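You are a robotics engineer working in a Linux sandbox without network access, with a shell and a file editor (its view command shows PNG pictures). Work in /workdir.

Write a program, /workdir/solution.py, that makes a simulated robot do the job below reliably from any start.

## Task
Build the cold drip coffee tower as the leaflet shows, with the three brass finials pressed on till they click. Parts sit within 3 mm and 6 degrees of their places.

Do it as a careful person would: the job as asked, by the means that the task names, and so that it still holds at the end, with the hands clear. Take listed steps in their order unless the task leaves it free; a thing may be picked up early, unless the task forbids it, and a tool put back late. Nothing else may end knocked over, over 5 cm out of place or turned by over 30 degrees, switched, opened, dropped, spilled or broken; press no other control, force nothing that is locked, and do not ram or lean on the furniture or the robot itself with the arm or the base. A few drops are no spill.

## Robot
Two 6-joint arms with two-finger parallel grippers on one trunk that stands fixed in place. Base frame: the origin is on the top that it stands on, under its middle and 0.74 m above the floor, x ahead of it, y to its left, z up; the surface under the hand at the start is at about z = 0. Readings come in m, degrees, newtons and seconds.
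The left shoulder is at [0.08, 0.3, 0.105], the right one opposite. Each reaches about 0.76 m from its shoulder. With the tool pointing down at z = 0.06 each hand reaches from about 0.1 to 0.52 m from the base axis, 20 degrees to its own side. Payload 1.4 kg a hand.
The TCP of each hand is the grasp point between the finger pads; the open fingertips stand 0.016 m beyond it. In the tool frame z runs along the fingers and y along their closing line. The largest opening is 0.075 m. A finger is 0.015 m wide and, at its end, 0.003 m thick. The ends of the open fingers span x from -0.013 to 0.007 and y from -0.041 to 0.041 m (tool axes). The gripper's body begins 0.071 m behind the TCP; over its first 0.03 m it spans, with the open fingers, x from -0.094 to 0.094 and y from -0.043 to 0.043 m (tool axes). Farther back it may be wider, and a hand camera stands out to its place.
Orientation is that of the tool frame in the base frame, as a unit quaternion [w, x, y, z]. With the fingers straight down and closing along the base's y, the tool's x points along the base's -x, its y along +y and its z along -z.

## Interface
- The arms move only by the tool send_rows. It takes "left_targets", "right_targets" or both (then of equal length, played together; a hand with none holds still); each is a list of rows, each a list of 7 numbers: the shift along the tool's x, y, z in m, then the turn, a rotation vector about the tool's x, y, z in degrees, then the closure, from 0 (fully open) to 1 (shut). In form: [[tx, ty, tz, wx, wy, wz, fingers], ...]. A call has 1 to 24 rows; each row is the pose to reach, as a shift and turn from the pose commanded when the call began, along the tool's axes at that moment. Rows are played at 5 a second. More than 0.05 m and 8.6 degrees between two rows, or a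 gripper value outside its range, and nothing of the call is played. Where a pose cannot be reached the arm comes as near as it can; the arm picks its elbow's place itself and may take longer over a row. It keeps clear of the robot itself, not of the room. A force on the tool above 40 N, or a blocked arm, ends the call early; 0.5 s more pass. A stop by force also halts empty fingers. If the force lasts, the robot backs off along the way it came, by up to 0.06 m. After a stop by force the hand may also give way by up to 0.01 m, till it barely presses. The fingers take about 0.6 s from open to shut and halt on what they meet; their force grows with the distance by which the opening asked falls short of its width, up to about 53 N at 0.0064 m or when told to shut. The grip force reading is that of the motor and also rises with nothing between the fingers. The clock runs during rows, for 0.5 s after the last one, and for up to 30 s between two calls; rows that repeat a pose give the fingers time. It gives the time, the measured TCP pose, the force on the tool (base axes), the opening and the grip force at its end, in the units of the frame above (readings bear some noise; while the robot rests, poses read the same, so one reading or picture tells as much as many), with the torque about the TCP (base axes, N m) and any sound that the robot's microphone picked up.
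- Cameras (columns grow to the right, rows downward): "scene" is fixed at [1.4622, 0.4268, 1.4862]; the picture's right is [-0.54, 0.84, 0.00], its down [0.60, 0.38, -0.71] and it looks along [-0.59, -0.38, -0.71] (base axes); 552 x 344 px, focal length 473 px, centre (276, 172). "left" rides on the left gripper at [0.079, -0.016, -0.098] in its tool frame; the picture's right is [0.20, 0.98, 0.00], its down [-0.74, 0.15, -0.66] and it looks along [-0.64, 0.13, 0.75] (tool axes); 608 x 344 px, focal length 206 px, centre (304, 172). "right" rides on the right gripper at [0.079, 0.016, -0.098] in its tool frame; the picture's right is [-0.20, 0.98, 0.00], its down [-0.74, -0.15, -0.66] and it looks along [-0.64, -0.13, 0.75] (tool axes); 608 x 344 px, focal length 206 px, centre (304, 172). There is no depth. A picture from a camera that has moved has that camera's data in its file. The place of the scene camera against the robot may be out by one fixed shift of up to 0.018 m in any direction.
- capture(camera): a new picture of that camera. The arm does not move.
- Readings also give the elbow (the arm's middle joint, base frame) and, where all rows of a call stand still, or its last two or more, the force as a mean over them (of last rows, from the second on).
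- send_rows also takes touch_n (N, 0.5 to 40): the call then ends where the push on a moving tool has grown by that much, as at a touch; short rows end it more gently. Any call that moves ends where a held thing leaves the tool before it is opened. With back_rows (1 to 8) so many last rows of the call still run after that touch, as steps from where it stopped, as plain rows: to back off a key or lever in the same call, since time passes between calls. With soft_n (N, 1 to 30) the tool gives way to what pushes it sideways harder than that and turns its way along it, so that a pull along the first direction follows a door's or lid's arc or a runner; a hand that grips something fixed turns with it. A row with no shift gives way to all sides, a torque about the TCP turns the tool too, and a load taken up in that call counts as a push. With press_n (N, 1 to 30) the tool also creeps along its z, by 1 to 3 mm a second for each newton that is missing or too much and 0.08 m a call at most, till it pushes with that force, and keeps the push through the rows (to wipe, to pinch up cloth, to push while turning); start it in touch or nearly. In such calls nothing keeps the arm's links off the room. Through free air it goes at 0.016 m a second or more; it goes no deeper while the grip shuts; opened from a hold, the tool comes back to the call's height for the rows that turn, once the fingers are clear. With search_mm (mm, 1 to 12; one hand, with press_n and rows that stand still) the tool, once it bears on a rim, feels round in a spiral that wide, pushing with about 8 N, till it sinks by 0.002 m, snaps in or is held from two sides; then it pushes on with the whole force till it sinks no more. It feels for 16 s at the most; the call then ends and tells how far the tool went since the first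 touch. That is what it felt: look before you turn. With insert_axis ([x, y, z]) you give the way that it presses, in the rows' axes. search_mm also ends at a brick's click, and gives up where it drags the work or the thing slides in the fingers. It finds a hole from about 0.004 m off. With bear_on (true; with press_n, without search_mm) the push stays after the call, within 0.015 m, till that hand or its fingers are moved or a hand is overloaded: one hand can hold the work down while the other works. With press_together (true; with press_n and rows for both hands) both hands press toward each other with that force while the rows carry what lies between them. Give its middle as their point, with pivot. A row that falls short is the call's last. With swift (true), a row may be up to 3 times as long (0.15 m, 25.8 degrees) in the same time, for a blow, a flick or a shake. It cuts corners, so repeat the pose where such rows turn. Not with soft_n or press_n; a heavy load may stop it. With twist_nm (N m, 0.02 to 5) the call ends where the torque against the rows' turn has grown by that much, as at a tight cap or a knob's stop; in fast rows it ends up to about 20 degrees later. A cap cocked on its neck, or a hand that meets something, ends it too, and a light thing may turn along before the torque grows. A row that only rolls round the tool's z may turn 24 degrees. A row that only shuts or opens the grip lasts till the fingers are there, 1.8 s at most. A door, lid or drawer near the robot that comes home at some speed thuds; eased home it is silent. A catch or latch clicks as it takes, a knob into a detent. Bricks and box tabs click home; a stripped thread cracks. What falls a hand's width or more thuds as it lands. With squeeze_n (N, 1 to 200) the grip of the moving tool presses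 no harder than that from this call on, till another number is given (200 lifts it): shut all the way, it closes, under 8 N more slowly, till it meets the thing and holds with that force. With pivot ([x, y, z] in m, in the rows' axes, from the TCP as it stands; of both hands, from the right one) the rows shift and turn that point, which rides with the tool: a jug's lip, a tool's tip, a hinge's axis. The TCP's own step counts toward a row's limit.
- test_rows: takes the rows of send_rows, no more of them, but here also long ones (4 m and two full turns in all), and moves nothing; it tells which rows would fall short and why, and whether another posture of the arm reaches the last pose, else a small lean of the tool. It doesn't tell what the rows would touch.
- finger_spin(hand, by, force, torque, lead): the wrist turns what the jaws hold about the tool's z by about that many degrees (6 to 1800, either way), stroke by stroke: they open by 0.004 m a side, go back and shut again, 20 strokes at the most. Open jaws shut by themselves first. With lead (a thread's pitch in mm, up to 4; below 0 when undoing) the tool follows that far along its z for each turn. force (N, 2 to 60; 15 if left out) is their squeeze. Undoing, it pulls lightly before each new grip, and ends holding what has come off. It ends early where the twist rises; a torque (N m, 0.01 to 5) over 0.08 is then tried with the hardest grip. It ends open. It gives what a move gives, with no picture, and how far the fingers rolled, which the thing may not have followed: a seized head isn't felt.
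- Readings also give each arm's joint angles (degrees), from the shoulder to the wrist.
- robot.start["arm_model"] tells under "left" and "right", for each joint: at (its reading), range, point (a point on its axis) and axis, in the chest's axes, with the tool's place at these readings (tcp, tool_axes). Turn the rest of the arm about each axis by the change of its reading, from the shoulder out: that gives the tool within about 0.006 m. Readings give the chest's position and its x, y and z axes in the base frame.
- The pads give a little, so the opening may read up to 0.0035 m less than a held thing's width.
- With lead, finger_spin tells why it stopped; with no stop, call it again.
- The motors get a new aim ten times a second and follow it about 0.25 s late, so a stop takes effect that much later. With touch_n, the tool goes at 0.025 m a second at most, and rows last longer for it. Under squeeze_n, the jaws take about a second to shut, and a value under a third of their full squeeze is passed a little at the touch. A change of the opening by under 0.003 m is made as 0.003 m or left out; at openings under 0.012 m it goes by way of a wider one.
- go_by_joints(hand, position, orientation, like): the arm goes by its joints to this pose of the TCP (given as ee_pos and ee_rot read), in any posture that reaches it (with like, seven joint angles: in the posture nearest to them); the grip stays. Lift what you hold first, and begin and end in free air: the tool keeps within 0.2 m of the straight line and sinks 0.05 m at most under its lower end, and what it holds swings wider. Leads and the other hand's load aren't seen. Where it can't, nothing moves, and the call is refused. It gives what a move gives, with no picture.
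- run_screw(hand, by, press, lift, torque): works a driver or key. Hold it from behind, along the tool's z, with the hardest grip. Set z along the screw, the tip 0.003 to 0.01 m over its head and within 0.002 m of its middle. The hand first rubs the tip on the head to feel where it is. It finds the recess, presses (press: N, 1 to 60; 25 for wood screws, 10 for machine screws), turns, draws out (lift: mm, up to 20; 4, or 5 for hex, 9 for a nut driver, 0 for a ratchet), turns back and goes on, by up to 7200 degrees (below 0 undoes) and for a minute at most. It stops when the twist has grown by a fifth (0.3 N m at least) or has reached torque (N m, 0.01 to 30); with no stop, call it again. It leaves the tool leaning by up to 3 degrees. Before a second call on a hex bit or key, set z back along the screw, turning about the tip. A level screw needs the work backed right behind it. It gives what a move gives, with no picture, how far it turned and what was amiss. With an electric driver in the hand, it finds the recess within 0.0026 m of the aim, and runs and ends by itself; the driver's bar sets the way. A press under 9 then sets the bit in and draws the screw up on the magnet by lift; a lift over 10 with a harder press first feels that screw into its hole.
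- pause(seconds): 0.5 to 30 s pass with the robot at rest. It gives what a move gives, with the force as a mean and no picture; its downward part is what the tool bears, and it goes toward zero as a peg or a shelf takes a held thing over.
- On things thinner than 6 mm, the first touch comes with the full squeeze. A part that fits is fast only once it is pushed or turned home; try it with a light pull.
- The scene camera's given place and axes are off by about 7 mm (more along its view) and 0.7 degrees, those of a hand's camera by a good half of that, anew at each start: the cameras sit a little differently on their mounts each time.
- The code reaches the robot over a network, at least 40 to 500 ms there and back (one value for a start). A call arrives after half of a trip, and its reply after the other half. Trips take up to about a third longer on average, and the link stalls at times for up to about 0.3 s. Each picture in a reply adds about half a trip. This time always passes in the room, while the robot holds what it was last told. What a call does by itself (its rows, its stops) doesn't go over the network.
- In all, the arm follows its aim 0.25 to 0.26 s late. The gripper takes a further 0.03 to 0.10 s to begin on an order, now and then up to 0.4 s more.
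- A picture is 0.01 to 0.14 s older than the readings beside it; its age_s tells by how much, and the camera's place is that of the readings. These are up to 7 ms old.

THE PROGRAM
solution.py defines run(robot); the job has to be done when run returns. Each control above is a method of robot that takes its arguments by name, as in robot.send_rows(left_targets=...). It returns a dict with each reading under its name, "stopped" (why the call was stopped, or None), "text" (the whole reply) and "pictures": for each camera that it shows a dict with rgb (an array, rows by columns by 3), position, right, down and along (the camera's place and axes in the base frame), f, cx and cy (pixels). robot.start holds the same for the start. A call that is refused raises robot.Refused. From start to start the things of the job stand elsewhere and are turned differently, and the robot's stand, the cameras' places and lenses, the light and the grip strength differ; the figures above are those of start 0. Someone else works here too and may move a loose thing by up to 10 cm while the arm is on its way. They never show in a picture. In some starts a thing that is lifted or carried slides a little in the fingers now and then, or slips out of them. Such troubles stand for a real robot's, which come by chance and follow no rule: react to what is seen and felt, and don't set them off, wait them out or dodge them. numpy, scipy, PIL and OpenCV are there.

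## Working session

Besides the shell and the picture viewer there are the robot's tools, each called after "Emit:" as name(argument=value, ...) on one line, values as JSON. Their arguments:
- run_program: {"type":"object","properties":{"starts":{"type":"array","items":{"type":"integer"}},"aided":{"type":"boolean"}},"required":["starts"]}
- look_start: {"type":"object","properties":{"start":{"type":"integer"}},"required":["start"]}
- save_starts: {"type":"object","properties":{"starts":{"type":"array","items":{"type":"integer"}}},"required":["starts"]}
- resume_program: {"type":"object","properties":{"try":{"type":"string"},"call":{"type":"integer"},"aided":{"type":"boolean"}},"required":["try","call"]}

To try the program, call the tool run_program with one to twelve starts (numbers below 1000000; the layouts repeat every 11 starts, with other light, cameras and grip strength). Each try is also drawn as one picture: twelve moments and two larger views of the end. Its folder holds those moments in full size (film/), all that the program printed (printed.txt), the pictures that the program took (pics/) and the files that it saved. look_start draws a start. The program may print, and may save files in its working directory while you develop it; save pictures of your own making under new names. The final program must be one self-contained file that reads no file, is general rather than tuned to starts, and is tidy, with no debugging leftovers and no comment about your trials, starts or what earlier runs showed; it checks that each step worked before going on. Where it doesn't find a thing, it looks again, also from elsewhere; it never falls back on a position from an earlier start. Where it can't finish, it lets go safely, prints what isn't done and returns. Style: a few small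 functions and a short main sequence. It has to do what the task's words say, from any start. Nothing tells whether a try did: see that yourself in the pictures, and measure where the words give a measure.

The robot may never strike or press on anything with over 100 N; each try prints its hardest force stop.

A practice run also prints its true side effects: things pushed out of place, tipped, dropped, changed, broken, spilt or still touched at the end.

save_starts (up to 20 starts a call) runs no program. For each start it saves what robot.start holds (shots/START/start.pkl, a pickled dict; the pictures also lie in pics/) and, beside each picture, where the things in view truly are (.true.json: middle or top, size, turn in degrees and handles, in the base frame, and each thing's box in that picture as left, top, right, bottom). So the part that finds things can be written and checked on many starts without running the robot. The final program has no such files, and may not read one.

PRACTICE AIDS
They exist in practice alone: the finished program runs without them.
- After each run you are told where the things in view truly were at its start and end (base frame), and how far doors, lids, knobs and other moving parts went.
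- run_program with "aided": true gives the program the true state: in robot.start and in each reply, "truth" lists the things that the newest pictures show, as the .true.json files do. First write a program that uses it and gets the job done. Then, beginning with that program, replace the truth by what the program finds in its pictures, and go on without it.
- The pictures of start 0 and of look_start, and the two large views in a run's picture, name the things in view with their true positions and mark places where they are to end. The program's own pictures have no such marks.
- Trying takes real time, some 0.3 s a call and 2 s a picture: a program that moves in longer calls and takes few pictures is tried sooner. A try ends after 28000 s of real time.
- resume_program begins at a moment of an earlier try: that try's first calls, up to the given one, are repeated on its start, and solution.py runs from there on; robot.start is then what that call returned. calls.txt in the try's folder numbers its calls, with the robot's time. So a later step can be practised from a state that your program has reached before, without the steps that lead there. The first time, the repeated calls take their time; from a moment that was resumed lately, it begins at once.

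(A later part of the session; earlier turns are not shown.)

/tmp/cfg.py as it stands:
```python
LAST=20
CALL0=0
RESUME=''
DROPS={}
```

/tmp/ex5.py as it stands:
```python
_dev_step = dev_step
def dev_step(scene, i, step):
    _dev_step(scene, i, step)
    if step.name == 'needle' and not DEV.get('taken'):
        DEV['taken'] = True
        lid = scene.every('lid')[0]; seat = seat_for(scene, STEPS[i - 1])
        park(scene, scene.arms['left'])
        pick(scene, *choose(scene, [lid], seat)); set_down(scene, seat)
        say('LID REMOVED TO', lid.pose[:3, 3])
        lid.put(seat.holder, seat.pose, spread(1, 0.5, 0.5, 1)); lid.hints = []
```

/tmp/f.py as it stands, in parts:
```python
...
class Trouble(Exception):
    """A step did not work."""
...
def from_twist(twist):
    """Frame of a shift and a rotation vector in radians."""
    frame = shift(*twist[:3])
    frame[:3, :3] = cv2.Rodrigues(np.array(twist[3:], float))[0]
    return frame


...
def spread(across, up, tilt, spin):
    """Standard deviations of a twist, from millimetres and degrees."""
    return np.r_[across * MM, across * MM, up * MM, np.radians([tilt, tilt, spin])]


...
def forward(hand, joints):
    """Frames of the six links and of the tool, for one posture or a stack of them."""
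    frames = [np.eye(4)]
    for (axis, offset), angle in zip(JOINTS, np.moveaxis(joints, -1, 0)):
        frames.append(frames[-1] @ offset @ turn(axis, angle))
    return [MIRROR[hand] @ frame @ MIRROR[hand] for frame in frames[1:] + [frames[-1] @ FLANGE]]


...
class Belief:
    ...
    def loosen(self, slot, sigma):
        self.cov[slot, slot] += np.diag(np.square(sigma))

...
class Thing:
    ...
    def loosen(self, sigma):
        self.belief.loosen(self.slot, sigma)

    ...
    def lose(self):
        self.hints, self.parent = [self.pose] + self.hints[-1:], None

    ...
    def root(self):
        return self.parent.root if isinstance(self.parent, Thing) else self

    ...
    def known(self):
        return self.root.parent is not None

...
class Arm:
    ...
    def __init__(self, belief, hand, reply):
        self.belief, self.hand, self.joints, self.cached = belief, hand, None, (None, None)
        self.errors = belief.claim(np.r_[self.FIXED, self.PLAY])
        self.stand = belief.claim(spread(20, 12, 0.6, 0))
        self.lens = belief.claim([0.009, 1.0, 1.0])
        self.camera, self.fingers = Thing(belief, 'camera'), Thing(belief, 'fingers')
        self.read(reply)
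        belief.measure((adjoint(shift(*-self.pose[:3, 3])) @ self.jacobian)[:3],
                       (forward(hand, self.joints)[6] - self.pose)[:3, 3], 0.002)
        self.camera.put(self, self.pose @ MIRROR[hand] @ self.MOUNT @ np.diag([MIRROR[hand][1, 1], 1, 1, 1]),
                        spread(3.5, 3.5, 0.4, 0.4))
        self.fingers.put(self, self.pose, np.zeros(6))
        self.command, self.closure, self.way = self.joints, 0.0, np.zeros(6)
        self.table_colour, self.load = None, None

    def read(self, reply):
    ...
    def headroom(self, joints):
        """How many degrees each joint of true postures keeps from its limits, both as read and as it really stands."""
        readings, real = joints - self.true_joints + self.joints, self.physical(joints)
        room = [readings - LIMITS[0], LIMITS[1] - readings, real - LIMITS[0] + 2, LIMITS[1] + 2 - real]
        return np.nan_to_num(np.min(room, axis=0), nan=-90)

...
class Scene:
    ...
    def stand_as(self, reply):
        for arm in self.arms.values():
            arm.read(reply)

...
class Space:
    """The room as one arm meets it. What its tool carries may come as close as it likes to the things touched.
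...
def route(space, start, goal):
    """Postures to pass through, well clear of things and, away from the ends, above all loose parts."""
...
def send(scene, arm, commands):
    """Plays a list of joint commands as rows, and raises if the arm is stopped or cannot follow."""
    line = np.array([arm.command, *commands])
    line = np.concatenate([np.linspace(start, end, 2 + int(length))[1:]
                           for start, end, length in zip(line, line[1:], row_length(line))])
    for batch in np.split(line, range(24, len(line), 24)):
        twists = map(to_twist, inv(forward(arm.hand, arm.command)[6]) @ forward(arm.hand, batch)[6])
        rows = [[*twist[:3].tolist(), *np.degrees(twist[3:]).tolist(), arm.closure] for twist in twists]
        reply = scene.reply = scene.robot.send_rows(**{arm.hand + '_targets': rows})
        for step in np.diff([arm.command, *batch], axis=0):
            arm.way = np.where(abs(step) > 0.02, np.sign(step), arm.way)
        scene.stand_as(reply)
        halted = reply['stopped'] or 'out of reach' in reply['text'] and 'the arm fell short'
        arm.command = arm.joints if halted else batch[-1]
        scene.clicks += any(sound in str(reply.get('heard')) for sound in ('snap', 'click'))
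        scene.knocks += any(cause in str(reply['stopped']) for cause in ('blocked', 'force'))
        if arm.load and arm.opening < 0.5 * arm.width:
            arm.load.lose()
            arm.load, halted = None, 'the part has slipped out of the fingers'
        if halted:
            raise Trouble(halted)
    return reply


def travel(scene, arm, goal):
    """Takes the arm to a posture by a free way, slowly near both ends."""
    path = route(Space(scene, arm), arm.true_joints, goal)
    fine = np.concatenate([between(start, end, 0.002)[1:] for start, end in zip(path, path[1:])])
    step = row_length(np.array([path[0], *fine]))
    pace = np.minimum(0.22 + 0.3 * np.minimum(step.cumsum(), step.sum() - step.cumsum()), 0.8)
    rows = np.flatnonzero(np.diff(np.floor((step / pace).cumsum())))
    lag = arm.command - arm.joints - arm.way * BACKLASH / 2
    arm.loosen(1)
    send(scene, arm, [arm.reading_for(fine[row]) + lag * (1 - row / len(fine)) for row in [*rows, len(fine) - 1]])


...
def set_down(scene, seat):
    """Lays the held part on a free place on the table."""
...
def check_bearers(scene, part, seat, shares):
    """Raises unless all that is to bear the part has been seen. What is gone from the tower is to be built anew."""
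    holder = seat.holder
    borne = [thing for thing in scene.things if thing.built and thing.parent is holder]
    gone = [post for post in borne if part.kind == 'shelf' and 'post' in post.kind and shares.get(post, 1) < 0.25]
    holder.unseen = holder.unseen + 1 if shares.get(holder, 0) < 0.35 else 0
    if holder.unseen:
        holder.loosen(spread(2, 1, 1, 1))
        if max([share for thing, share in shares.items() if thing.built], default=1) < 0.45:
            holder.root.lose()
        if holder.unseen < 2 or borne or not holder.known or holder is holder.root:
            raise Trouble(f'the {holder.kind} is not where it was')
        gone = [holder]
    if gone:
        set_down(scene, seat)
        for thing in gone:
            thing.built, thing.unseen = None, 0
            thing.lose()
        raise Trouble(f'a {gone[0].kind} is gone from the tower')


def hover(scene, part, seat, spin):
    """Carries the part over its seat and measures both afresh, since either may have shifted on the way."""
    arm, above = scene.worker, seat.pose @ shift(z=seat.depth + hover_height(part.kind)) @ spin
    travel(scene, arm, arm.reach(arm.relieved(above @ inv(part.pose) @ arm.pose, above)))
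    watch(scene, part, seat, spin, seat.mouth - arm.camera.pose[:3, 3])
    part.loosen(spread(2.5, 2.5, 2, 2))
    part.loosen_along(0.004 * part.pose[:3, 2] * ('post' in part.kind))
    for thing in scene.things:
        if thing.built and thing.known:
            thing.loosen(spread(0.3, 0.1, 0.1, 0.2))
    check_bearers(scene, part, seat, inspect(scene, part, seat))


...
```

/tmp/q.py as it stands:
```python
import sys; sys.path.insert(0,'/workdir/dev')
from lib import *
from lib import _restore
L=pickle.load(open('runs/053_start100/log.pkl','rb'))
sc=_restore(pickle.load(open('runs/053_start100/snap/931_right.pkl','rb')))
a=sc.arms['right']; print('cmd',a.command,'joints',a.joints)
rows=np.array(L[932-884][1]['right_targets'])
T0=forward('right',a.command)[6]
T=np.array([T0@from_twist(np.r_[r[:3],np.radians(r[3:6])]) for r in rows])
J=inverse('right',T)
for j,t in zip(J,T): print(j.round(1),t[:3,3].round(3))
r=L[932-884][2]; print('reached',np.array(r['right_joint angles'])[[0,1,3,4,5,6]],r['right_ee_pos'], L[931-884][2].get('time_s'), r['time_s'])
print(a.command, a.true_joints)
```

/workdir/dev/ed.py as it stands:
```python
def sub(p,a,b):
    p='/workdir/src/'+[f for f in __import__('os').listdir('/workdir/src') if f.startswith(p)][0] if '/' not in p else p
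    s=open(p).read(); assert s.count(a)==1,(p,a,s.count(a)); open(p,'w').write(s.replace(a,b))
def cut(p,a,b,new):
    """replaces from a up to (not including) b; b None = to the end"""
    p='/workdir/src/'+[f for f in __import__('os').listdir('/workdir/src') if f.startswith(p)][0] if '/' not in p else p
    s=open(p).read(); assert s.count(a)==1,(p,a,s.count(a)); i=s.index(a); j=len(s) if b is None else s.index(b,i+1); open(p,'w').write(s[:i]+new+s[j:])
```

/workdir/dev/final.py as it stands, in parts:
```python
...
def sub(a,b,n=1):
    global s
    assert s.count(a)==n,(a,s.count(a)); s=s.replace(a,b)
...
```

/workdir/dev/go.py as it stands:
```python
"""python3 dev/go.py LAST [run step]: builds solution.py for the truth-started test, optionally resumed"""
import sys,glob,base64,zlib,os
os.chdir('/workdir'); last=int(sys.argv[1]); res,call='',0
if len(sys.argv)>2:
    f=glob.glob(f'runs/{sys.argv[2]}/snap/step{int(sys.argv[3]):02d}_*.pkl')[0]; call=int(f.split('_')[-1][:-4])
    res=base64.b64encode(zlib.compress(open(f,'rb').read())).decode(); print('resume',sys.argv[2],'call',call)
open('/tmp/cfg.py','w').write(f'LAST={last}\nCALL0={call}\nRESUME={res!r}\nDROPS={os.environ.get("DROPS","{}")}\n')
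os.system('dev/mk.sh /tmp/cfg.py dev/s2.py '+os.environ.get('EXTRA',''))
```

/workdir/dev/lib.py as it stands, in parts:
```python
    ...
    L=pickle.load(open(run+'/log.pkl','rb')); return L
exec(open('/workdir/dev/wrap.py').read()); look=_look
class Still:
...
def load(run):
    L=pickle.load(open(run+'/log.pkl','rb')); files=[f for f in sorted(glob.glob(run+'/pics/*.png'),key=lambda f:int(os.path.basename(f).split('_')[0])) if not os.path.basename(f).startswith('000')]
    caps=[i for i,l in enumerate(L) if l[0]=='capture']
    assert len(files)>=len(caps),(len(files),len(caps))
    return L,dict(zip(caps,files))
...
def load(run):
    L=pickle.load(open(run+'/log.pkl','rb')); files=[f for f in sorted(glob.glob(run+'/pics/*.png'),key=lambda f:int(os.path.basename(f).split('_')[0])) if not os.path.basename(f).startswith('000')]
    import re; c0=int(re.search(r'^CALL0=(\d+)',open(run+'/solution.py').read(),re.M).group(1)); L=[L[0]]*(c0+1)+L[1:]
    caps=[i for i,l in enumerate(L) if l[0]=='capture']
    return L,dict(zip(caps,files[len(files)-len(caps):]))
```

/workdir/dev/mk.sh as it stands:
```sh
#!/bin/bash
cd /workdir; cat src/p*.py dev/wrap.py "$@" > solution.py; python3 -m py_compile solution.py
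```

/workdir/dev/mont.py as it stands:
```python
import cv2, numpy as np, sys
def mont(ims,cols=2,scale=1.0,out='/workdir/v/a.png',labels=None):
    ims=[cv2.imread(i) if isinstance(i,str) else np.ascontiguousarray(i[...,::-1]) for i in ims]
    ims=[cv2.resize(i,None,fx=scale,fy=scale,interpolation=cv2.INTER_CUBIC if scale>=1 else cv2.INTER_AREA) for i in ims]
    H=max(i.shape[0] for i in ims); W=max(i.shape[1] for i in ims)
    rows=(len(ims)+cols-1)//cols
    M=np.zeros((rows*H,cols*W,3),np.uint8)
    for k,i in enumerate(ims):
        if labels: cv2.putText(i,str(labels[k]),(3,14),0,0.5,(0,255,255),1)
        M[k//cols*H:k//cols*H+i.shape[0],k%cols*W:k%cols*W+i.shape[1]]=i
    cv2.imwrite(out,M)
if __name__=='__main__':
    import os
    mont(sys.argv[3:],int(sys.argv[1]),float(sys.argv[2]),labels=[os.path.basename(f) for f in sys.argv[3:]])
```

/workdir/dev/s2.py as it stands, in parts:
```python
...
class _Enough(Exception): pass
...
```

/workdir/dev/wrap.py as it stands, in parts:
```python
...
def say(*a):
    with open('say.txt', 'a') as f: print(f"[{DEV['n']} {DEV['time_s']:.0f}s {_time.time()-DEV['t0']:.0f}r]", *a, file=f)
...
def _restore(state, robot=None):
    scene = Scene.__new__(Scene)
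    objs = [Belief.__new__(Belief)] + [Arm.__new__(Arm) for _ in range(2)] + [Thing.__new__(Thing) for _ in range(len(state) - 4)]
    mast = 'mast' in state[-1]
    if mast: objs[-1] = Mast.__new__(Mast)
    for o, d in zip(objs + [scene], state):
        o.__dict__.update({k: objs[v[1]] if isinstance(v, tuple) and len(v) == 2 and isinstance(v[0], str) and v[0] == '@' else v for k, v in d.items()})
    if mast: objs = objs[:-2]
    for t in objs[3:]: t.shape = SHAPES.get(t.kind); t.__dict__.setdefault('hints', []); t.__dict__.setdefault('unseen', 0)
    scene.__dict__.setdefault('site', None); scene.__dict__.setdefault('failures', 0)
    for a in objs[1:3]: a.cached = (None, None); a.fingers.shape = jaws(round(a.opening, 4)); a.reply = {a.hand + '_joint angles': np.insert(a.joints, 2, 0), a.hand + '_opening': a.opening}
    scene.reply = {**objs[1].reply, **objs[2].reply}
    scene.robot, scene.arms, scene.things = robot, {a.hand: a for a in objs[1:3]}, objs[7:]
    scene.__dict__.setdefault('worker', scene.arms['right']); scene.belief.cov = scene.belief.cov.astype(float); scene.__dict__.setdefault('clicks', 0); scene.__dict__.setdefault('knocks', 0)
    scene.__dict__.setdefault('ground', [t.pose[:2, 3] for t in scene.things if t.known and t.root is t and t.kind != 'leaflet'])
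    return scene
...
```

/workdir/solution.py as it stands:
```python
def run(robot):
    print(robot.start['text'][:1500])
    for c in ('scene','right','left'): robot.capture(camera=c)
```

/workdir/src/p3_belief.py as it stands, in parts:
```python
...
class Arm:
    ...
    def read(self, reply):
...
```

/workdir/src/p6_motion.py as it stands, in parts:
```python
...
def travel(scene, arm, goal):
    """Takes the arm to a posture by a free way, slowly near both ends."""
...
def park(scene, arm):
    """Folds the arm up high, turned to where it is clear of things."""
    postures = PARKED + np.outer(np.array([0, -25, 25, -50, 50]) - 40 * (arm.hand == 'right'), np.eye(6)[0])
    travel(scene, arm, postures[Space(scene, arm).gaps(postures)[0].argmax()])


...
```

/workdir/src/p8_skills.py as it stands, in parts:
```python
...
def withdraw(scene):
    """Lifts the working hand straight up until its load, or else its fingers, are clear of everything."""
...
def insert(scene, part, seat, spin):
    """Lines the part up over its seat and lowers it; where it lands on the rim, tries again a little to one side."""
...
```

```bash
cd /workdir; ls runs/053_start100/snap | grep '^93'; sed -i 's/931_right/931_left/' /tmp/q.py; python3 /tmp/q.py
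```

```text
930_right.pkl
931_left.pkl
938_right.pkl
939_left.pkl
cmd [ 68.7945 -13.4191  30.8792  85.3623 162.2492  22.4882] joints [ 69.8 -12.7  29.1  88.4 162.9  23.6]
[ 68.8 -13.1  31.   83.9 161.6  23.4] [ 0.242 -0.252  0.545]
[ 67.6 -13.5  31.5  82.5 160.5  24.5] [ 0.243 -0.252  0.547]
[ 65.8 -14.1  32.3  80.4 159.   26.1] [ 0.244 -0.252  0.551]
[ 62.8 -15.   35.7  74.2 156.4  26.3] [ 0.251 -0.245  0.558]
[ 57.  -15.9  39.3  65.9 153.4  23.3] [ 0.262 -0.247  0.569]
[ 50.7 -17.1  43.2  57.  150.1  20.1] [ 0.274 -0.255  0.583]
[ 44.5 -18.   47.   48.4 147.   17.1] [ 0.285 -0.264  0.597]
[ 38.3 -18.8  50.8  39.8 143.9  14. ] [ 0.295 -0.277  0.611]
[ 32.2 -19.6  54.5  31.1 140.8  11. ] [ 0.303 -0.293  0.625]
[ 25.  -20.5  58.5  25.9 137.   11.6] [ 0.312 -0.31   0.629]
[ 16.6 -21.5  64.1  26.4 132.1  18.4] [ 0.332 -0.325  0.606]
[  8.5 -22.3  69.4  26.9 127.5  24.8] [ 0.348 -0.344  0.581]
[  1.2 -23.2  74.2  27.4 123.4  30.5] [ 0.359 -0.366  0.556]
[ -5.6 -23.9  78.7  27.9 119.5  35.9] [ 0.365 -0.39   0.531]
[-12.2 -24.7  83.1  28.3 115.7  41.1] [ 0.368 -0.414  0.505]
[-15.7 -24.8  87.4  29.3 113.5  45. ] [ 0.374 -0.428  0.472]
[-19.2 -25.   91.8  30.4 111.2  48.8] [ 0.377 -0.441  0.437]
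[-22.5 -25.2  96.   31.5 109.   52.4] [ 0.376 -0.454  0.403]
[-25.6 -25.3  99.9  32.5 107.   55.8] [ 0.372 -0.465  0.371]
[-28.6 -25.5 103.6  33.4 105.1  59. ] [ 0.367 -0.475  0.341]
[-31.5 -25.6 107.4  34.3 103.1  62.3] [ 0.359 -0.483  0.311]
[-34.4 -25.7 111.1  35.2 101.2  65.5] [ 0.35  -0.49   0.282]
[-37.2 -25.9 114.6  36.1  99.4  68.5] [ 0.339 -0.495  0.255]
[-39.7 -26.  117.8  36.9  97.7  71.3] [ 0.328 -0.498  0.231]
reached [-41.1 -27.  120.8  34.9  96.   71. ] [0.3245, -0.4988, 0.2205] None 1762.5
[ 68.7945 -13.4191  30.8792  85.3623 162.2492  22.4882] [ 70.961  -13.4676  30.0495  94.8643 163.3054  24.7892]
```

```bash
cd /workdir; cat > /tmp/q2.py <<'EOF'
import sys; sys.path.insert(0,'/workdir/dev')
from lib import *
import re
def J(r): return np.array(r['right_joint angles'])[[0,1,3,4,5,6]]
for run in sorted(glob.glob('runs/0[2-4]*')):
    if not os.path.exists(run+'/log.pkl'): continue
    if not re.search(r'^CALL0=0$',open(run+'/solution.py').read(),8): continue
    try: L=pickle.load(open(run+'/log.pkl','rb'))
    except Exception: continue
    C=forward('right',J(L[0][2]))[6]; seg=[]; out=[]
    def summary(seg):
        if len(seg)<5: return '-'
        s=np.array(seg); return 'n%d shift %s turn %s'%(len(s),(np.median(s[:,:3],0)*1000).round(0),np.degrees(np.median(s[:,3:],0)).round(1))
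    for n,(name,kw,r) in enumerate(L):
        if name!='send_rows' or 'right_targets' not in kw: continue
        row=kw['right_targets'][-1]; R=forward('right',J(r))[6]
        if r['stopped'] or ('out of reach' in r['text'] and 'the arm fell short' in r['text']):
            out.append(summary(seg)); out.append('   STOP %d %s'%(n,str(r['stopped'])[:70])); seg=[]; C=R; continue
        C=C@from_twist(np.r_[row[:3],np.radians(row[3:6])])
        if 4<len(kw['right_targets'])<24:
            seg.append(np.r_[R[:3,3]-C[:3,3],Rotation.from_matrix(R[:3,:3]@C[:3,:3].T).as_rotvec()])
    out.append(summary(seg))
    if len(out)>1 and len(out)<8: print(run); print('\n'.join('   '+o for o in out))
EOF
OMP_NUM_THREADS=1 python3 /tmp/q2.py 2>&1 | head -150
```

```text
runs/021_start13
   n108 shift [ 0. -0. -0.] turn [ 0.1 -0.   0. ]
      STOP 641 stopped in row 10 (right hand): the held thing left the tool; the comm
   -
runs/022_start23
   n117 shift [0. 0. 0.] turn [-0.  0. -0.]
      STOP 664 stopped in row 15 (right hand): the arm was blocked (forearm on someth
   -
runs/022_start28
   n45 shift [-0. -0. -1.] turn [-0.   0.1  0. ]
      STOP 232 stopped in row 6 (right hand): the held thing left the tool; the comma
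   -
runs/022_start29
   n45 shift [-0.  0. -1.] turn [-0.   0.2  0. ]
      STOP 249 stopped in row 4 (right hand): the held thing left the tool; the comma
   -
runs/024_start27
   n105 shift [ 0.  1. -1.] turn [-0.   0.  -0.1]
      STOP 687 stopped in row 3 (right hand): the arm was blocked (hand on something 
   n5 shift [ 3.  1. 31.] turn [ 0.8 -7.2 -0. ]
      STOP 702 stopped in row 4 (right hand): the arm was blocked (hand on something 
   -
      STOP 715 stopped in row 10 (right hand): the arm was blocked (hand on something
   n40 shift [-16.  -3. -15.] turn [-0.7  4.5 -1.4]
runs/024_start28
   n26 shift [-0.  0. -1.] turn [-0.1  0.1 -0. ]
      STOP 112 stopped in row 6 (right hand): the held thing left the tool; the comma
   n122 shift [-0.  0. -0.] turn [-0.1  0.1 -0.1]
runs/025_start29
   n50 shift [ 0. -0. -1.] turn [-0.   0.1  0. ]
      STOP 270 stopped in row 1 (right hand): the force on the tool passed its limit 
   n82 shift [-1.  0. -0.] turn [0.2 0.1 0.1]
runs/026_start31
   n32 shift [-0.  0. -1.] turn [0.2 0.1 0.1]
      STOP 127 stopped in row 7 (right hand): the held thing left the tool; the comma
   n46 shift [-2.  3. -3.] turn [ 0.7  0.3 -0.1]
runs/026_start33
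   n34 shift [-0.  1. -3.] turn [0.2 0.2 0. ]
      STOP 137 stopped in row 8 (right hand): the held thing left the tool; the comma
   n37 shift [-5.  1. -6.] turn [0.4 1.7 0.1]
runs/029_start42
   n211 shift [-0.  0.  0.] turn [-0.1 -0.1  0.1]
      STOP 1919 stopped in row 16 (right hand): the held thing left the tool; the comm
   n14 shift [ 0.  0. -1.] turn [0.1 0.2 0. ]
runs/031_start50
   n122 shift [ 0. -0. -1.] turn [-0.   0.1  0. ]
      STOP 697 stopped in row 10 (right hand): the held thing left the tool; the comm
   n24 shift [ 0.  0. -2.] turn [ 0.   0.4 -0.1]
runs/031_start52
   n51 shift [ 0. -0. -1.] turn [0.  0.2 0. ]
      STOP 282 stopped in row 5 (right hand): the held thing left the tool; the comma
   n73 shift [-0.  0. -0.] turn [ 0. -0.  0.]
      STOP 577 stopped in row 3 (right hand): the held thing left the tool; the comma
   n55 shift [ 0. -0.  0.] turn [ 0.1  0.  -0.1]
runs/035_start56
   n128 shift [ 0.  1. -0.] turn [-0.1  0.1 -0. ]
      STOP 744 stopped in row 9 (right hand): the arm was blocked; the commanded pose
   n17 shift [-0.  4. -3.] turn [-0.7  0.   0.2]
runs/035_start58
   n122 shift [ 0. -1.  0.] turn [-0.   0.1 -0. ]
      STOP 708 stopped in row 7 (right hand): the held thing left the tool; the comma
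   n18 shift [-0.  0. -2.] turn [-0.1  0.2  0.1]
runs/036_start69
   n109 shift [ 0. -1. -1.] turn [ 0.1  0.1 -0.1]
      STOP 567 stopped in row 6 (right hand): the held thing left the tool; the comma
   n42 shift [-0.  1. -0.] turn [ 0.  -0.   0.2]
runs/045_start89
   n91 shift [-1.  0. -1.] turn [-0.1  0.2  0. ]
      STOP 509 stopped in row 7 (right hand): the held thing left the tool; the comma
   n58 shift [-0.  0. -0.] turn [ 0. -0.  0.]
runs/045_start90
   n52 shift [-0. -0. -0.] turn [ 0.1  0.1 -0. ]
      STOP 230 stopped in row 5 (right hand): the held thing left the tool; the comma
   n8 shift [-0.  0. -1.] turn [0.1 0.2 0.2]
      STOP 253 stopped in row 8 (right hand): the held thing left the tool; the comma
   n102 shift [-0.  0. -1.] turn [ 0.   0.1 -0. ]
runs/045_start92
   n49 shift [-0. -0. -1.] turn [-0.   0.1 -0.1]
      STOP 287 stopped in row 6 (right hand): the held thing left the tool; the comma
   n91 shift [ 0. -0.  1.] turn [ 0.1 -0.   0.1]
runs/049_start100
   n88 shift [-1.  0. -0.] turn [-0.   0.1  0. ]
      STOP 479 stopped in row 6 (right hand): the held thing left the tool; the comma
   n10 shift [-1.  1. -2.] turn [0.1 0.2 0.1]
      STOP 543 stopped in row 8 (right hand): the held thing left the tool; the comma
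   n61 shift [ 0.  0. -0.] turn [ 0.1  0.1 -0. ]
```

```bash
cd /workdir; cat > /tmp/ex6.py <<'EOF'
def assemble(scene):
    arm = scene.arms['right']; scene.reply = scene.robot.start; scene.stand_as(scene.reply); arm.command = arm.joints
    def rep(tag):
        C, R = forward('right', arm.command)[6], forward('right', arm.joints)[6]
        print(tag, 'lag', (arm.command - arm.joints).round(1), 'way', arm.way, 'shift', ((R - C)[:3, 3] * 1000).round(1), 'turn', np.degrees(Rotation.from_matrix(R[:3, :3] @ C[:3, :3].T).as_rotvec()).round(1), 'fk', ((R[:3, 3] - scene.reply['right_ee_pos']) * 1000).round(1))
    rep('stop'); withdraw(scene); rep('withdrawn')
    r = scene.reply
    reply = scene.robot.go_by_joints(hand='right', position=r['right_ee_pos'], orientation=r['right_ee_rot'], like=r['right_joint angles'])
    arm.command = arm.joints
    print(r['time_s'], r['right_joint angles'], reply['text'][reply['text'].index('right_ee_pos'):], reply['time_s'])
    scene.reply = reply; scene.stand_as(reply); rep('resync')
    park(scene, scene.arms['left'])
    for goal in ([-60, -25, 65, 70, 90, 0], [-40, -10, 90, 50, 90, 20], [-60, -25, 65, 70, 90, 0], [20, -25, 45, 40, 100, 0], [68, -14, 45, 70, 150, 14], [-60, -25, 65, 70, 90, 0]):
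        travel(scene, arm, np.array(goal, float)); rep('travel')
    raise _Enough()
EOF
mkdir -p /tmp/keep; cp runs/053_start100/snap/931_left.pkl runs/053_start100/snap/step30_932.pkl; EXTRA=/tmp/ex6.py python3 dev/go.py 20 053_start100 30
```

```text
resume 053_start100 call 932
```

Emit:
resume_program(try="053_start100", call=932)

```text
start 100: the program ran to its end; ended at 1798 s after 11 calls; force stops 0; side effects: tower needle is still touched; picture: runs/054_start100/film.png
truly, at the start (base frame, m): tower base middle [0.219, -0.272, 0.012], turned 81.0 degrees; drip dish middle [0.428, -0.171, 0.008], turned 99.0 degrees; small carafe middle [0.303, -0.104, 0.044], turned 74.0 degrees; white funnel middle [0.204, -0.096, 0.012], turned 115.0 degrees; pale post middle [0.241, -0.617, 0.091], turned 99.0 degrees; dark post middle [0.249, -0.667, 0.091], turned 99.0 degrees; pale post middle [0.191, -0.625, 0.091], turned 99.0 degrees; dark post middle [0.199, -0.675, 0.091], turned 99.0 degrees; pale post middle [0.142, -0.633, 0.091], turned 99.0 degrees; dark post middle [0.15, -0.683, 0.091], turned 99.0 degrees; tower shelf middle [0.403, -0.516, 0.006], turned 101.0 degrees; tower shelf middle [0.165, -0.475, 0.006], turned 93.0 degrees; coffee cylinder middle [0.436, 0.003, 0.048], turned 103.0 degrees; steel filter middle [0.335, 0.007, 0.031], turned 76.0 degrees; red spreader middle [0.189, 0.018, 0.01], turned 89.0 degrees; water globe middle [0.397, 0.11, 0.049], turned 104.0 degrees
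truly, at the end (base frame, m): tower base middle [0.254, -0.258, 0.012], turned 59.0 degrees; drip dish middle [0.268, -0.266, 0.027], turned 90.0 degrees; small carafe middle [0.268, -0.267, 0.066], turned 44.0 degrees; pale post middle [0.211, -0.232, 0.093], turned 166.0 degrees; dark post middle [0.267, -0.335, 0.23], turned -106.0 degrees; pale post middle [0.328, -0.235, 0.093], turned 164.0 degrees; dark post middle [0.329, -0.235, 0.23], turned -121.0 degrees; pale post middle [0.267, -0.335, 0.093], turned -105.0 degrees; dark post middle [0.211, -0.231, 0.23], turned -92.0 degrees; tower shelf middle [0.268, -0.284, 0.282], turned 178.0 degrees; tower shelf middle [0.254, -0.258, 0.155], turned 58.0 degrees; coffee cylinder middle [0.268, -0.268, 0.189], turned 71.0 degrees; steel filter middle [0.27, -0.267, 0.196], turned 46.0 degrees; red spreader middle [0.269, -0.268, 0.239], turned 29.0 degrees; water globe middle [0.269, -0.267, 0.321], turned 59.0 degrees; globe lid middle [0.412, -0.469, 0.009], turned -12.0 degrees
stop lag [0. 0. 0. 0. 0. 0.] way [-1. -1.  1.  1.  1.  1.] shift [0. 0. 0.] turn [0. 0. 0.] fk [0.1 0.3 0.5]
withdrawn lag [-0.4 -0.4  1.9 -2.  -0.5 -0. ] way [-1.  1. -1.  1.  1.  1.] shift [-0.8  1.5  5.5] turn [ 0.1  0.6 -0. ] fk [-0.1  0.  -0.3]
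1764.4 [-39.5, -25.3, 0.0, 114.2, 41.4, 97.3, 71.2] right_ee_pos: [0.3253, -0.4921, 0.2377]
right_ee_rot: [0.415, 0.761, 0.495, 0.057]
right_ft_force: [2.1, -1.0, 2.3]
right_ft_torque: [-0.02, -0.05, 0.0]
right_opening: 0.0187
right_grip_force: 52.0
right_joint angles: [-39.4, -25.2, 0.0, 114.2, 41.8, 97.3, 71.2]
right_elbow: [-0.011, -0.2409, 0.3437]
chest position: [-0.0, 0.0001, 0.1049]
chest axes: [[1.0, 0.0, 0.0], [0.0, 1.0, 0.0], [0.0, 0.0, 1.0]]
stops so far: 1 1765.5
resync lag [-0.1 -0.1  0.  -0.4  0.   0. ] way [-1.  1. -1.  1.  1.  1.] shift [-0.4  1.1 -1.8] turn [0.3 0.4 0.1] fk [ 0.4 -0.   0. ]
travel lag [ 0.2 -0.3 -0.  -0.7  0.8 -0.4] way [-1.  1. -1.  1. -1. -1.] shift [ 2.   0.5 -3.8] turn [ 1.1 -0.   0.6] fk [ 0.3 -0.1 -0.2]
travel lag [-0.  -0.3  0.6 -1.  -0.3  0. ] way [ 1.  1.  1. -1.  1.  1.] shift [-1.3  0.3 -0.9] turn [ 0.4  0.7 -0.2] fk [ 0.1 -0.1 -0.1]
travel lag [-0.  -0.4 -0.2 -0.6  0.7 -0.2] way [-1. -1. -1.  1. -1. -1.] shift [ 3.  -0.4 -5. ] turn [1.2 0.3 0.7] fk [-0.2 -0.1  0. ]
travel lag [ 1.6 -0.5  1.1 -2.2  2.  -2.3] way [ 1. -1. -1. -1.  1.  1.] shift [ 1.6  3.8 -4. ] turn [0.3 1.4 1.4] fk [ 0.   0.4 -0.2]
travel lag [-0.8 -0.6  1.1 -2.8 -1.3 -1.8] way [ 1.  1. -1.  1.  1.  1.] shift [-1.9 -1.2 -4.8] turn [-0.4  1.  -0.6] fk [0.  0.  0.2]
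travel lag [-0.1  0.  -0.4 -0.5  0.6  0. ] way [-1. -1.  1.  1. -1. -1.] shift [ 2.   1.3 -4.2] turn [0.8 0.3 0.7] fk [ 0.3 -0.4 -0.4]
enough
cpu 1 real 81
```

```bash
cd /workdir; cat > /tmp/e.py <<'EOF'
exec(open('/workdir/dev/ed.py').read())
cut('p8',"    holder.unseen = holder.unseen + 1 if","    if gone:",'''    if shares.get(holder, 0) < 0.35 + 0.12 * holder.unseen:
        holder.loosen(spread(2, 1, 1, 1))
        if max([share for thing, share in shares.items() if thing.built], default=1) < 0.45:
            holder.root.lose()
        elif not borne and holder is not holder.root:
            holder.unseen += 1
        if holder.unseen < 2 or not holder.known:
            raise Trouble(f'the {holder.kind} is not where it was')
        gone = [holder]
''')
cut('p8',"    if gone:","def hover(",'''    if gone:
        set_down(scene, seat)
    holder.unseen = 0
    for thing in gone:
        thing.built = None
        thing.lose()
    if gone:
        raise Trouble(f'a {gone[0].kind} is gone from the tower')


''')
cut('p8',"    if gone:\n        set_down","def hover(",'''    if gone:
        set_down(scene, seat)
        for thing in gone:
            thing.built, thing.unseen = None, 0
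            thing.lose()
        raise Trouble(f'a {gone[0].kind} is gone from the tower')
    holder.unseen = 0


''')
sub('p3',"        self.command, self.closure, self.way = self.joints, 0.0, np.zeros(6)\n","        self.command, self.closure, self.way = self.joints, 0.0, np.zeros(6)\n        self.adrift = False  # whether a stop has changed the command since it was last given outright\n")
sub('p6',"        if halted:\n            raise Trouble(halted)\n    return reply\n",'''        if halted:
            arm.adrift = True
            raise Trouble(halted)
    return reply


def renew_command(scene, arm):
    """A stop leaves the command only roughly known. This commands the arm outright to where it stands."""
    position, orientation, like = (scene.reply[arm.hand + name] for name in ('_ee_pos', '_ee_rot', '_joint angles'))
    with contextlib.suppress(scene.robot.Refused):
        scene.reply = scene.robot.go_by_joints(hand=arm.hand, position=position, orientation=orientation, like=like)
        arm.command, arm.adrift = arm.joints, False
        scene.stand_as(scene.reply)
        say('renewed', (arm.command - arm.joints).round(1))
''')
sub('p6',"    path = route(Space(scene, arm), arm.true_joints, goal)\n","    if arm.adrift and arm.headroom(arm.true_joints).min() > 4:\n        renew_command(scene, arm)\n    path = route(Space(scene, arm), arm.true_joints, goal)\n")
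sub('/workdir/dev/wrap.py',"a.cached = (None, None);","a.cached = (None, None); a.__dict__.setdefault('adrift', False);")
EOF
python3 /tmp/e.py; python3 dev/final.py /tmp/f.py; sed -n '/^def check_bearers/,/^def lower/p' src/p8*; EXTRA=/tmp/ex5.py python3 dev/go.py 20 049_start100 19
```

```text
unused top set()
unused attrs set() set()
1999 lines; over 130: [] over 120: 0
def check_bearers(scene, part, seat, shares):
    """Raises unless all that is to bear the part has been seen. What is gone from the tower is to be built anew."""
    holder = seat.holder
    borne = [thing for thing in scene.things if thing.built and thing.parent is holder]
    gone = [post for post in borne if part.kind == 'shelf' and 'post' in post.kind and shares.get(post, 1) < 0.25]
    if shares.get(holder, 0) < 0.35 + 0.12 * holder.unseen:
        holder.loosen(spread(2, 1, 1, 1))
        if max([share for thing, share in shares.items() if thing.built], default=1) < 0.45:
            holder.root.lose()
        elif not borne and holder is not holder.root:
            holder.unseen += 1
        if holder.unseen < 2 or not holder.known:
            raise Trouble(f'the {holder.kind} is not where it was')
        gone = [holder]
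    if gone:
        set_down(scene, seat)
        for thing in gone:
            thing.built, thing.unseen = None, 0
            thing.lose()
        raise Trouble(f'a {gone[0].kind} is gone from the tower')
    holder.unseen = 0


def hover(scene, part, seat, spin):
    """Carries the part over its seat and measures both afresh, since either may have shifted on the way."""
    arm, above = scene.worker, seat.pose @ shift(z=seat.depth + hover_height(part.kind)) @ spin
    travel(scene, arm, arm.reach(arm.relieved(above @ inv(part.pose) @ arm.pose, above)))
    watch(scene, part, seat, spin, seat.mouth - arm.camera.pose[:3, 3])
    part.loosen(spread(2.5, 2.5, 2, 2))
    part.loosen_along(0.004 * part.pose[:3, 2] * ('post' in part.kind))
    for thing in scene.things:
        if thing.built and thing.known:
            thing.loosen(spread(0.3, 0.1, 0.1, 0.2))
    check_bearers(scene, part, seat, inspect(scene, part, seat, 'hover'))


def lower(scene, part, seat, aim):
resume 049_start100 call 884
```

Emit:
resume_program(try="049_start100", call=884)

```text
start 100: the program ran to its end; ended at 1656 s after 14 calls; force stops 0; side effects: none; picture: runs/055_start100/film.png
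truly, at the start (base frame, m): tower base middle [0.219, -0.272, 0.012], turned 81.0 degrees; drip dish middle [0.428, -0.171, 0.008], turned 99.0 degrees; small carafe middle [0.303, -0.104, 0.044], turned 74.0 degrees; white funnel middle [0.204, -0.096, 0.012], turned 115.0 degrees; pale post middle [0.241, -0.617, 0.091], turned 99.0 degrees; dark post middle [0.249, -0.667, 0.091], turned 99.0 degrees; pale post middle [0.191, -0.625, 0.091], turned 99.0 degrees; dark post middle [0.199, -0.675, 0.091], turned 99.0 degrees; pale post middle [0.142, -0.633, 0.091], turned 99.0 degrees; dark post middle [0.15, -0.683, 0.091], turned 99.0 degrees; tower shelf middle [0.403, -0.516, 0.006], turned 101.0 degrees; tower shelf middle [0.165, -0.475, 0.006], turned 93.0 degrees; coffee cylinder middle [0.436, 0.003, 0.048], turned 103.0 degrees; steel filter middle [0.335, 0.007, 0.031], turned 76.0 degrees; red spreader middle [0.189, 0.018, 0.01], turned 89.0 degrees; water globe middle [0.397, 0.11, 0.049], turned 104.0 degrees
truly, at the end (base frame, m): tower base middle [0.254, -0.258, 0.012], turned 59.0 degrees; drip dish middle [0.268, -0.266, 0.027], turned 90.0 degrees; small carafe middle [0.268, -0.267, 0.066], turned 44.0 degrees; white funnel middle [0.269, -0.266, 0.114], turned 70.0 degrees; pale post middle [0.211, -0.232, 0.093], turned 166.0 degrees; dark post middle [0.267, -0.335, 0.23], turned -106.0 degrees; pale post middle [0.328, -0.235, 0.093], turned 164.0 degrees; dark post middle [0.329, -0.235, 0.23], turned -121.0 degrees; pale post middle [0.267, -0.335, 0.093], turned -105.0 degrees; dark post middle [0.211, -0.231, 0.23], turned -92.0 degrees; tower shelf middle [0.268, -0.284, 0.282], turned 178.0 degrees; tower shelf middle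 [0.254, -0.258, 0.155], turned 58.0 degrees; coffee cylinder middle [0.268, -0.268, 0.189], turned 71.0 degrees; steel filter middle [0.27, -0.267, 0.196], turned 46.0 degrees; red spreader middle [0.269, -0.268, 0.239], turned 29.0 degrees; water globe middle [0.269, -0.267, 0.321], turned 59.0 degrees
CRASH Trouble('the part has slipped out of the fingers')
cpu 9 real 27
```

```bash
cd /workdir; cut -c1-200 runs/055_start100/say.txt | head; sed -i 's/        pick(scene, \*choose(scene, \[lid\], seat)); set_down(scene, seat)/        with contextlib.suppress(Trouble): pick(scene, *choose(scene, [lid], seat)); set_down(scene, seat)/' /tmp/ex5.py; EXTRA=/tmp/ex5.py python3 dev/go.py 20 049_start100 19
```

```text
[884 0s 0r] STEP needle
[886 1630s 6r] choose lid [52.      0.8234  0.5383] [ 0.2794 -0.2682  0.361 ] 1
[889 1633s 7r] pick [ nan 0.92] [-0.6  2.2 28.8 83.4  6.3 -7.1]
[891 1635s 8r] pick [ nan 0.92] [-0.5  0.  11.1  9.3 -1.7 -5. ]
[894 1640s 11r] closed 0.0548 [ 0.1 -0.8 -0.4  0.5 -1.7  0.8]
[896 1642s 13r] lifted 0.0548 0.67 [ 0.5  0.2  0.3 -3.2  3.7 -1.3]
[896 1642s 21r] free place 91 3.019960532178756
[897 1655s 26r] STOPPED stopped in row 17 (right hand): the held thing left the tool; the commanded pose is now the measured one
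[897 1655s 26r] TEXT heard: thud
[897 1655s 26r] Traceback (most recent call last):
resume 049_start100 call 884
```

Emit:
resume_program(try="049_start100", call=884)

```text
start 100: the program ran to its end; ended at 2396 s after 272 calls; force stops 0; side effects: none; picture: runs/056_start100/film.png
truly, at the start (base frame, m): tower base middle [0.219, -0.272, 0.012], turned 81.0 degrees; drip dish middle [0.428, -0.171, 0.008], turned 99.0 degrees; small carafe middle [0.303, -0.104, 0.044], turned 74.0 degrees; white funnel middle [0.204, -0.096, 0.012], turned 115.0 degrees; pale post middle [0.241, -0.617, 0.091], turned 99.0 degrees; dark post middle [0.249, -0.667, 0.091], turned 99.0 degrees; pale post middle [0.191, -0.625, 0.091], turned 99.0 degrees; dark post middle [0.199, -0.675, 0.091], turned 99.0 degrees; pale post middle [0.142, -0.633, 0.091], turned 99.0 degrees; dark post middle [0.15, -0.683, 0.091], turned 99.0 degrees; tower shelf middle [0.403, -0.516, 0.006], turned 101.0 degrees; tower shelf middle [0.165, -0.475, 0.006], turned 93.0 degrees; coffee cylinder middle [0.436, 0.003, 0.048], turned 103.0 degrees; steel filter middle [0.335, 0.007, 0.031], turned 76.0 degrees; red spreader middle [0.189, 0.018, 0.01], turned 89.0 degrees; water globe middle [0.397, 0.11, 0.049], turned 104.0 degrees
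truly, at the end (base frame, m): tower base middle [0.254, -0.258, 0.012], turned 59.0 degrees; drip dish middle [0.268, -0.266, 0.027], turned 90.0 degrees; small carafe middle [0.268, -0.267, 0.066], turned 44.0 degrees; pale post middle [0.211, -0.232, 0.093], turned 166.0 degrees; dark post middle [0.267, -0.335, 0.23], turned -106.0 degrees; pale post middle [0.328, -0.235, 0.093], turned 164.0 degrees; dark post middle [0.329, -0.235, 0.23], turned -121.0 degrees; pale post middle [0.267, -0.335, 0.093], turned -105.0 degrees; dark post middle [0.211, -0.231, 0.23], turned -92.0 degrees; tower shelf middle [0.268, -0.284, 0.282], turned 178.0 degrees; tower shelf middle [0.254, -0.258, 0.155], turned 58.0 degrees; coffee cylinder middle [0.268, -0.268, 0.189], turned 71.0 degrees; steel filter middle [0.27, -0.267, 0.196], turned 46.0 degrees; red spreader middle [0.269, -0.268, 0.239], turned 29.0 degrees; water globe middle [0.269, -0.267, 0.321], turned 59.0 degrees; globe lid middle [0.269, -0.267, 0.372], turned -18.0 degrees
needle: the lid is not where it was
needle: stopped in row 24 (right hand): the arm was blocked; the commanded pose is now the measured one
needle: the part has slipped out of the fingers
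needle: a lid is gone from the tower
needle: the part has slipped out of the fingers
undone []
cpu 217 real 575
```

```bash
cd /workdir; cut -c1-200 runs/056_start100/say.txt
```

```text
[884 0s 0r] STEP needle
[886 1630s 2r] choose lid [52.      0.8234  0.5383] [ 0.2794 -0.2682  0.361 ] 1
[889 1633s 4r] pick [ nan 0.92] [-0.6  2.2 28.8 83.4  6.3 -7.1]
[891 1635s 5r] pick [ nan 0.94] [-0.2 -0.2 11.5 12.9  0.9 -9. ]
[894 1640s 8r] closed 0.0548 [ 0.1 -0.9  0.1  0.3 -5.6  1.2]
[896 1642s 10r] lifted 0.0548 0.81 [ 0.3  0.4 -0.1 -4.1  4.6 -0.1]
[896 1642s 18r] free place 100 3.0198813290069952
[904 1666s 29r] laid 0.796875 [ 0.1938 -0.0993  0.    ] 0.0
[904 1666s 29r] LID REMOVED TO [ 0.1938 -0.0993  0.    ]
[905 1668s 30r] choose needle [87.      1.1836  0.3809] [ 0.1175 -0.6916  0.0039] 3
[910 1684s 38r] pick [ nan 0.58] [  1.8  -3.4  42.   13.9 -10.8 -10.4]
[913 1687s 40r] pick [ nan 0.83] [ 1.7  2.5 16.8  4.3  0.4 -1.3]
[918 1694s 42r] closed 0.0187 [ 0.6  1.1 -1.   0.4  2.3 -1.9]
[920 1698s 44r] rise 28.6 1.2 [-0.4, -1.5, -2.1]
[922 1700s 45r] lifted 0.0187 0.78 [ 1.7  0.1 -0.  -0.7  1.3 -2.9]
[928 1718s 56r] hover [ nan 0.7  0.13 0.73] [  5.4   0.4 129.8] 2.5 sd [2.3 2.7 1.2] lag [ 0.7 -0.6  1.4 -2.3  0.5 -1.1]
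[928 1718s 56r] TROUBLE needle the lid is not where it was 
[936 1739s 67r] hover [ nan 0.68 0.45 0.84] [ 15.6  -4.6 123. ] 2.7 sd [2.9 4.4 1.7] lag [-0.3  0.9 -1.5 -0.6 -0.4 -0.4]
[936 1739s 98r] free place 43 2.78084210217533
[937 1777s 112r] STOPPED stopped in row 24 (right hand): the arm was blocked; the commanded pose is now the measured one
[937 1777s 112r] TROUBLE needle stopped in row 24 (right hand): the arm was blocked; the commanded pose is now the measured one 
[941 1786s 116r] renewed [ 0.  -0.1 -0.2 -0.3  0.   0. ]
[945 1798s 124r] hover [ nan 0.6  0.44 0.75] [ -2.4  -2.  136.6] 3.0 sd [3.3 4.8 2.3] lag [ 1.   1.7 -3.8  1.1  0.7 -0.1]
[945 1798s 153r] free place 28 2.7752962923349345
[947 1836s 169r] STOPPED stopped in row 5 (right hand): the held thing left the tool; the commanded pose is now the measured one
[947 1836s 169r] TROUBLE needle the part has slipped out of the fingers 
[950 1840s 170r] renewed [0. 0. 0. 0. 0. 0.]
[960 1857s 183r] find need:0.73@0.221,-0.412,0.039 L83 need:0.72@0.217,-0.411,0.015 L80* need:0.58@0.211,-0.413,-0.008 L81* need:0.57@0.084,-0.620,0.024 L86 need:0.56@0.212,-0.411,0.002 L86 need:0.46@
[988 1934s 236r] find need:0.74@0.218,-0.408,0.039 L83 need:0.72@0.215,-0.406,0.022 L86* need:0.62@0.209,-0.407,0.002 L86 need:0.62@0.209,-0.407,0.000 L83* need:0.51@0.083,-0.617,0.024 L86 need:0.50@0
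[990 1959s 244r] find need:0.49@0.210,-0.406,0.002 L86 need:0.44@0.209,-0.407,-0.002 L84* need:0.38@0.194,-0.518,0.002 L86 need:0.36@0.194,-0.520,-0.011 L89*
[991 1962s 246r] choose needle [85.      1.1597  0.1787] [ 0.2095 -0.4069  0.0024] 86
[994 1967s 248r] pick [0.54 0.54] [ -6.3 -30.    3.2  -0.7  33.5   5.5]
[996 1969s 249r] pick [0.56 0.56] [ -2.  -12.7   0.1   0.9  -2.2   0.3]
[998 1972s 250r] closed 0.0187 [ 0.6  0.6 -0.5  2.1 -6.1  0.8]
[1000 1974s 252r] lifted 0.0187 0.55 [ 1.3 -0.2  1.1 -5.8 -8.7 15.3]
[1006 1990s 264r] hover [ nan 0.65 0.29 0.86] [  4.8 -11.3 126.1] 2.3 sd [3.8 5.6 2.4] lag [ 0.1 -0.5  1.1 -2.2  0.1  0. ]
[1006 1990s 299r] free place 63 2.7797185134643474
[1015 2038s 320r] laid 0.476303317535545 [ 0.1565 -0.3855  0.0024] 86.04873227726397
[1015 2038s 320r] TROUBLE needle a lid is gone from the tower 
[1032 2116s 370r] find lid:0.65@0.199,-0.097,0.000 L0 lid:0.62@0.194,-0.094,0.000 L0 lid:0.62@0.190,-0.099,0.000 L0 lid:0.60@0.193,-0.097,0.005 L7* lid:0.60@0.198,-0.099,0.003 L8* lid:0.56@0.215,-0.22
[1033 2126s 373r] choose lid [50.      0.7439  0.6644] [ 0.1947 -0.0942  0.    ] 0
[1038 2141s 380r] pick [0.7 0.7] [  1.9   4.   30.9  15.4   0.8 -20.4]
[1040 2144s 381r] pick [0.69 0.69] [  0.6  -0.7   8.  -11.5 -16.    9.8]
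[1043 2148s 383r] closed 0.053 [ 1.1  0.1 -0.3  0.8  1.1 -0.4]
[1045 2150s 385r] lifted 0.053 0.73 [ 0.4 -0.   0.9  0.4 23.8 -0. ]
[1050 2165s 395r] hover [0.75 0.81 0.61 0.82] [-0.7  5.9 36.6] 7.0 sd [0.5 0.4 0.2] lag [ 1.4 -0.7  1.1 -0.8  1.4  0.3]
[1055 2170s 400r] near [0.78 0.77 0.52 0.78] [-0.7 -0.  12.6] 2.7 sd [0.4 0.2 0.2] lag [ 1.  -0.4  0.4 -0.5  0.7  0.6]
[1058 2174s 404r] down [0.68 0.77 0.53 0.81] [-1.1  0.4 -0.1] 0.9 sd [0.4 0.2 0.2] lag [-0.2 -0.3  0.3 -0.2 -0.2 -0.1]
[1062 2179s 410r] after [0.8  0.91 0.57 0.8 ] [-0.4  0.2 -0.3] 0.4 sd [0.3 0.2 0.2] lag [ 0.9 -0.7  0.9 -0.4  1.   0.3]
[1064 2189s 414r] choose needle [85.      0.9333  0.2143] [ 0.1572 -0.3858  0.0024] 86
[1067 2197s 418r] pick [0.6 0.6] [ -4.  -32.5   4.6  -6.   -2.8   2.4]
[1069 2200s 420r] pick [0.6 0.6] [ -2.8 -11.5  -0.2   3.2   0.    0.5]
[1071 2203s 421r] closed 0.0187 [ 0.1  0.8  0.2  5.3  1.7 -0.5]
[1073 2205s 423r] lifted 0.0187 0.33 [0. 0. 0. 0. 0. 0.]
[1074 2213s 431r] STOPPED stopped in row 7 (right hand): the held thing left the tool; the commanded pose is now the measured one
[1074 2213s 431r] TROUBLE needle the part has slipped out of the fingers 
[1077 2218s 433r] renewed [-0.1  0.   0.   0.1  0.   0. ]
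[1089 2246s 452r] find need:0.67@0.132,-0.428,0.002 L86 need:0.67@0.132,-0.428,0.003 L83* need:0.43@-0.004,-0.605,0.003 L89* need:0.43@0.375,-0.385,0.028 L86 need:0.41@0.275,-0.581,0.024 L86 need:0.37
[1092 2261s 459r] find need:0.64@0.128,-0.428,0.002 L86 need:0.61@0.128,-0.428,0.000 L84* need:0.30@0.236,-0.491,0.002 L86 need:0.22@0.236,-0.491,0.002 L86*
[1093 2264s 461r] choose needle [85.      1.1571  0.1974] [ 0.1286 -0.4287  0.0024] 86
[1096 2272s 465r] pick [0.57 0.57] [ -0.5 -31.8   8.2   6.   31.7  14.6]
[1099 2275s 466r] pick [0.59 0.59] [  0.5 -11.2   0.4  -2.2   2.4  -4.8]
[1102 2279s 468r] closed 0.0187 [ 0.6  0.1 -1.  -5.2 -3.5  5.9]
[1104 2281s 469r] lifted 0.0187 0.26 [0. 0. 0. 0. 0. 0.]
[1110 2301s 484r] hover [ nan 0.62 0.84 0.5 ] [  0.7   0.9 130.8] 3.4 sd [2.1 3.1 1.3] lag [-1.  -1.5  3.  -3.1 -1.2 -0.9]
[1115 2312s 503r] near [ nan 0.57 0.85 0.8 ] [ 15.1   4.9 101.4] 4.9 sd [2.  3.2 0.5] lag [ 0.7  0.2 -1.1  1.1  0.7  0.9]
[1119 2323s 511r] slide? [0.39 0.58 0.43 0.64 0.3  0.58 0.25 0.21] 4.1
[1119 2323s 511r] near2 [ nan 0.65 0.88 0.76] [ 14.4  -3.2 103.8] 5.9 sd [0.7 1.  0.6] lag [ 0.7  0.3 -1.   1.   0.7  0.8]
[1124 2330s 516r] near [ nan 0.71 0.91 0.7 ] [ -2.6  -2.8 109.5] 1.0 sd [0.9 1.1 0.6] lag [ 1.6  0.  -0.5  0.5  2.2  0.4]
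[1128 2341s 523r] near2 [ nan 0.74 0.81 0.85] [  1.6  -0.6 108.1] 1.9 sd [0.7 0.9 0.4] lag [ 1.1  0.  -0.5  0.5  1.4  0.4]
[1133 2345s 526r] near [ nan 0.66 0.85 0.78] [ -0.9   0.7 103.4] 1.5 sd [0.8 1.2 0.4] lag [ 1.  -0.4  0.5 -2.   1.5 -0.6]
[1137 2357s 534r] near2 [ nan 0.52 0.88 0.63] [  1.1  -1.7 105.3] 1.1 sd [0.6 0.9 0.3] lag [ 1.  -0.4  0.4 -1.8  1.5 -0.4]
[1140 2361s 538r] down [ nan 0.63 0.87 0.73] [ 0.5  0.5 95.7] 0.7 sd [1.2 1.7 0.4] lag [ 1.2 -0.3  0.5  0.1  1.1  0.8]
[1143 2366s 545r] down [0.62 0.62 0.91 0.46] [-0.9 -1.6 61.6] 1.3 sd [0.3 0.3 0.4] lag [-0.1 -0.4  0.4 -0.8 -0.5  0.1]
[1146 2372s 553r] down [0.69 0.59 0.89 0.67] [-0.4 -0.6 30.5] 0.3 sd [0.2 0.2 0.2] lag [ 0.6 -0.6  0.8 -1.5  0.9 -0.8]
[1149 2377s 564r] down [0.76 0.55 0.79 0.84] [-1.2  0.7  0.6] 1.3 sd [0.3 0.3 0.4] lag [-0.   0.   0.2 -0.5  0.3 -0.6]
[1153 2382s 570r] after [0.73 0.68 0.76 0.87] [-0.2  0.4  0.5] 0.4 sd [0.2 0.2 0.3] lag [ 0.5  0.  -0.2 -0.   0.4 -0.1]
```

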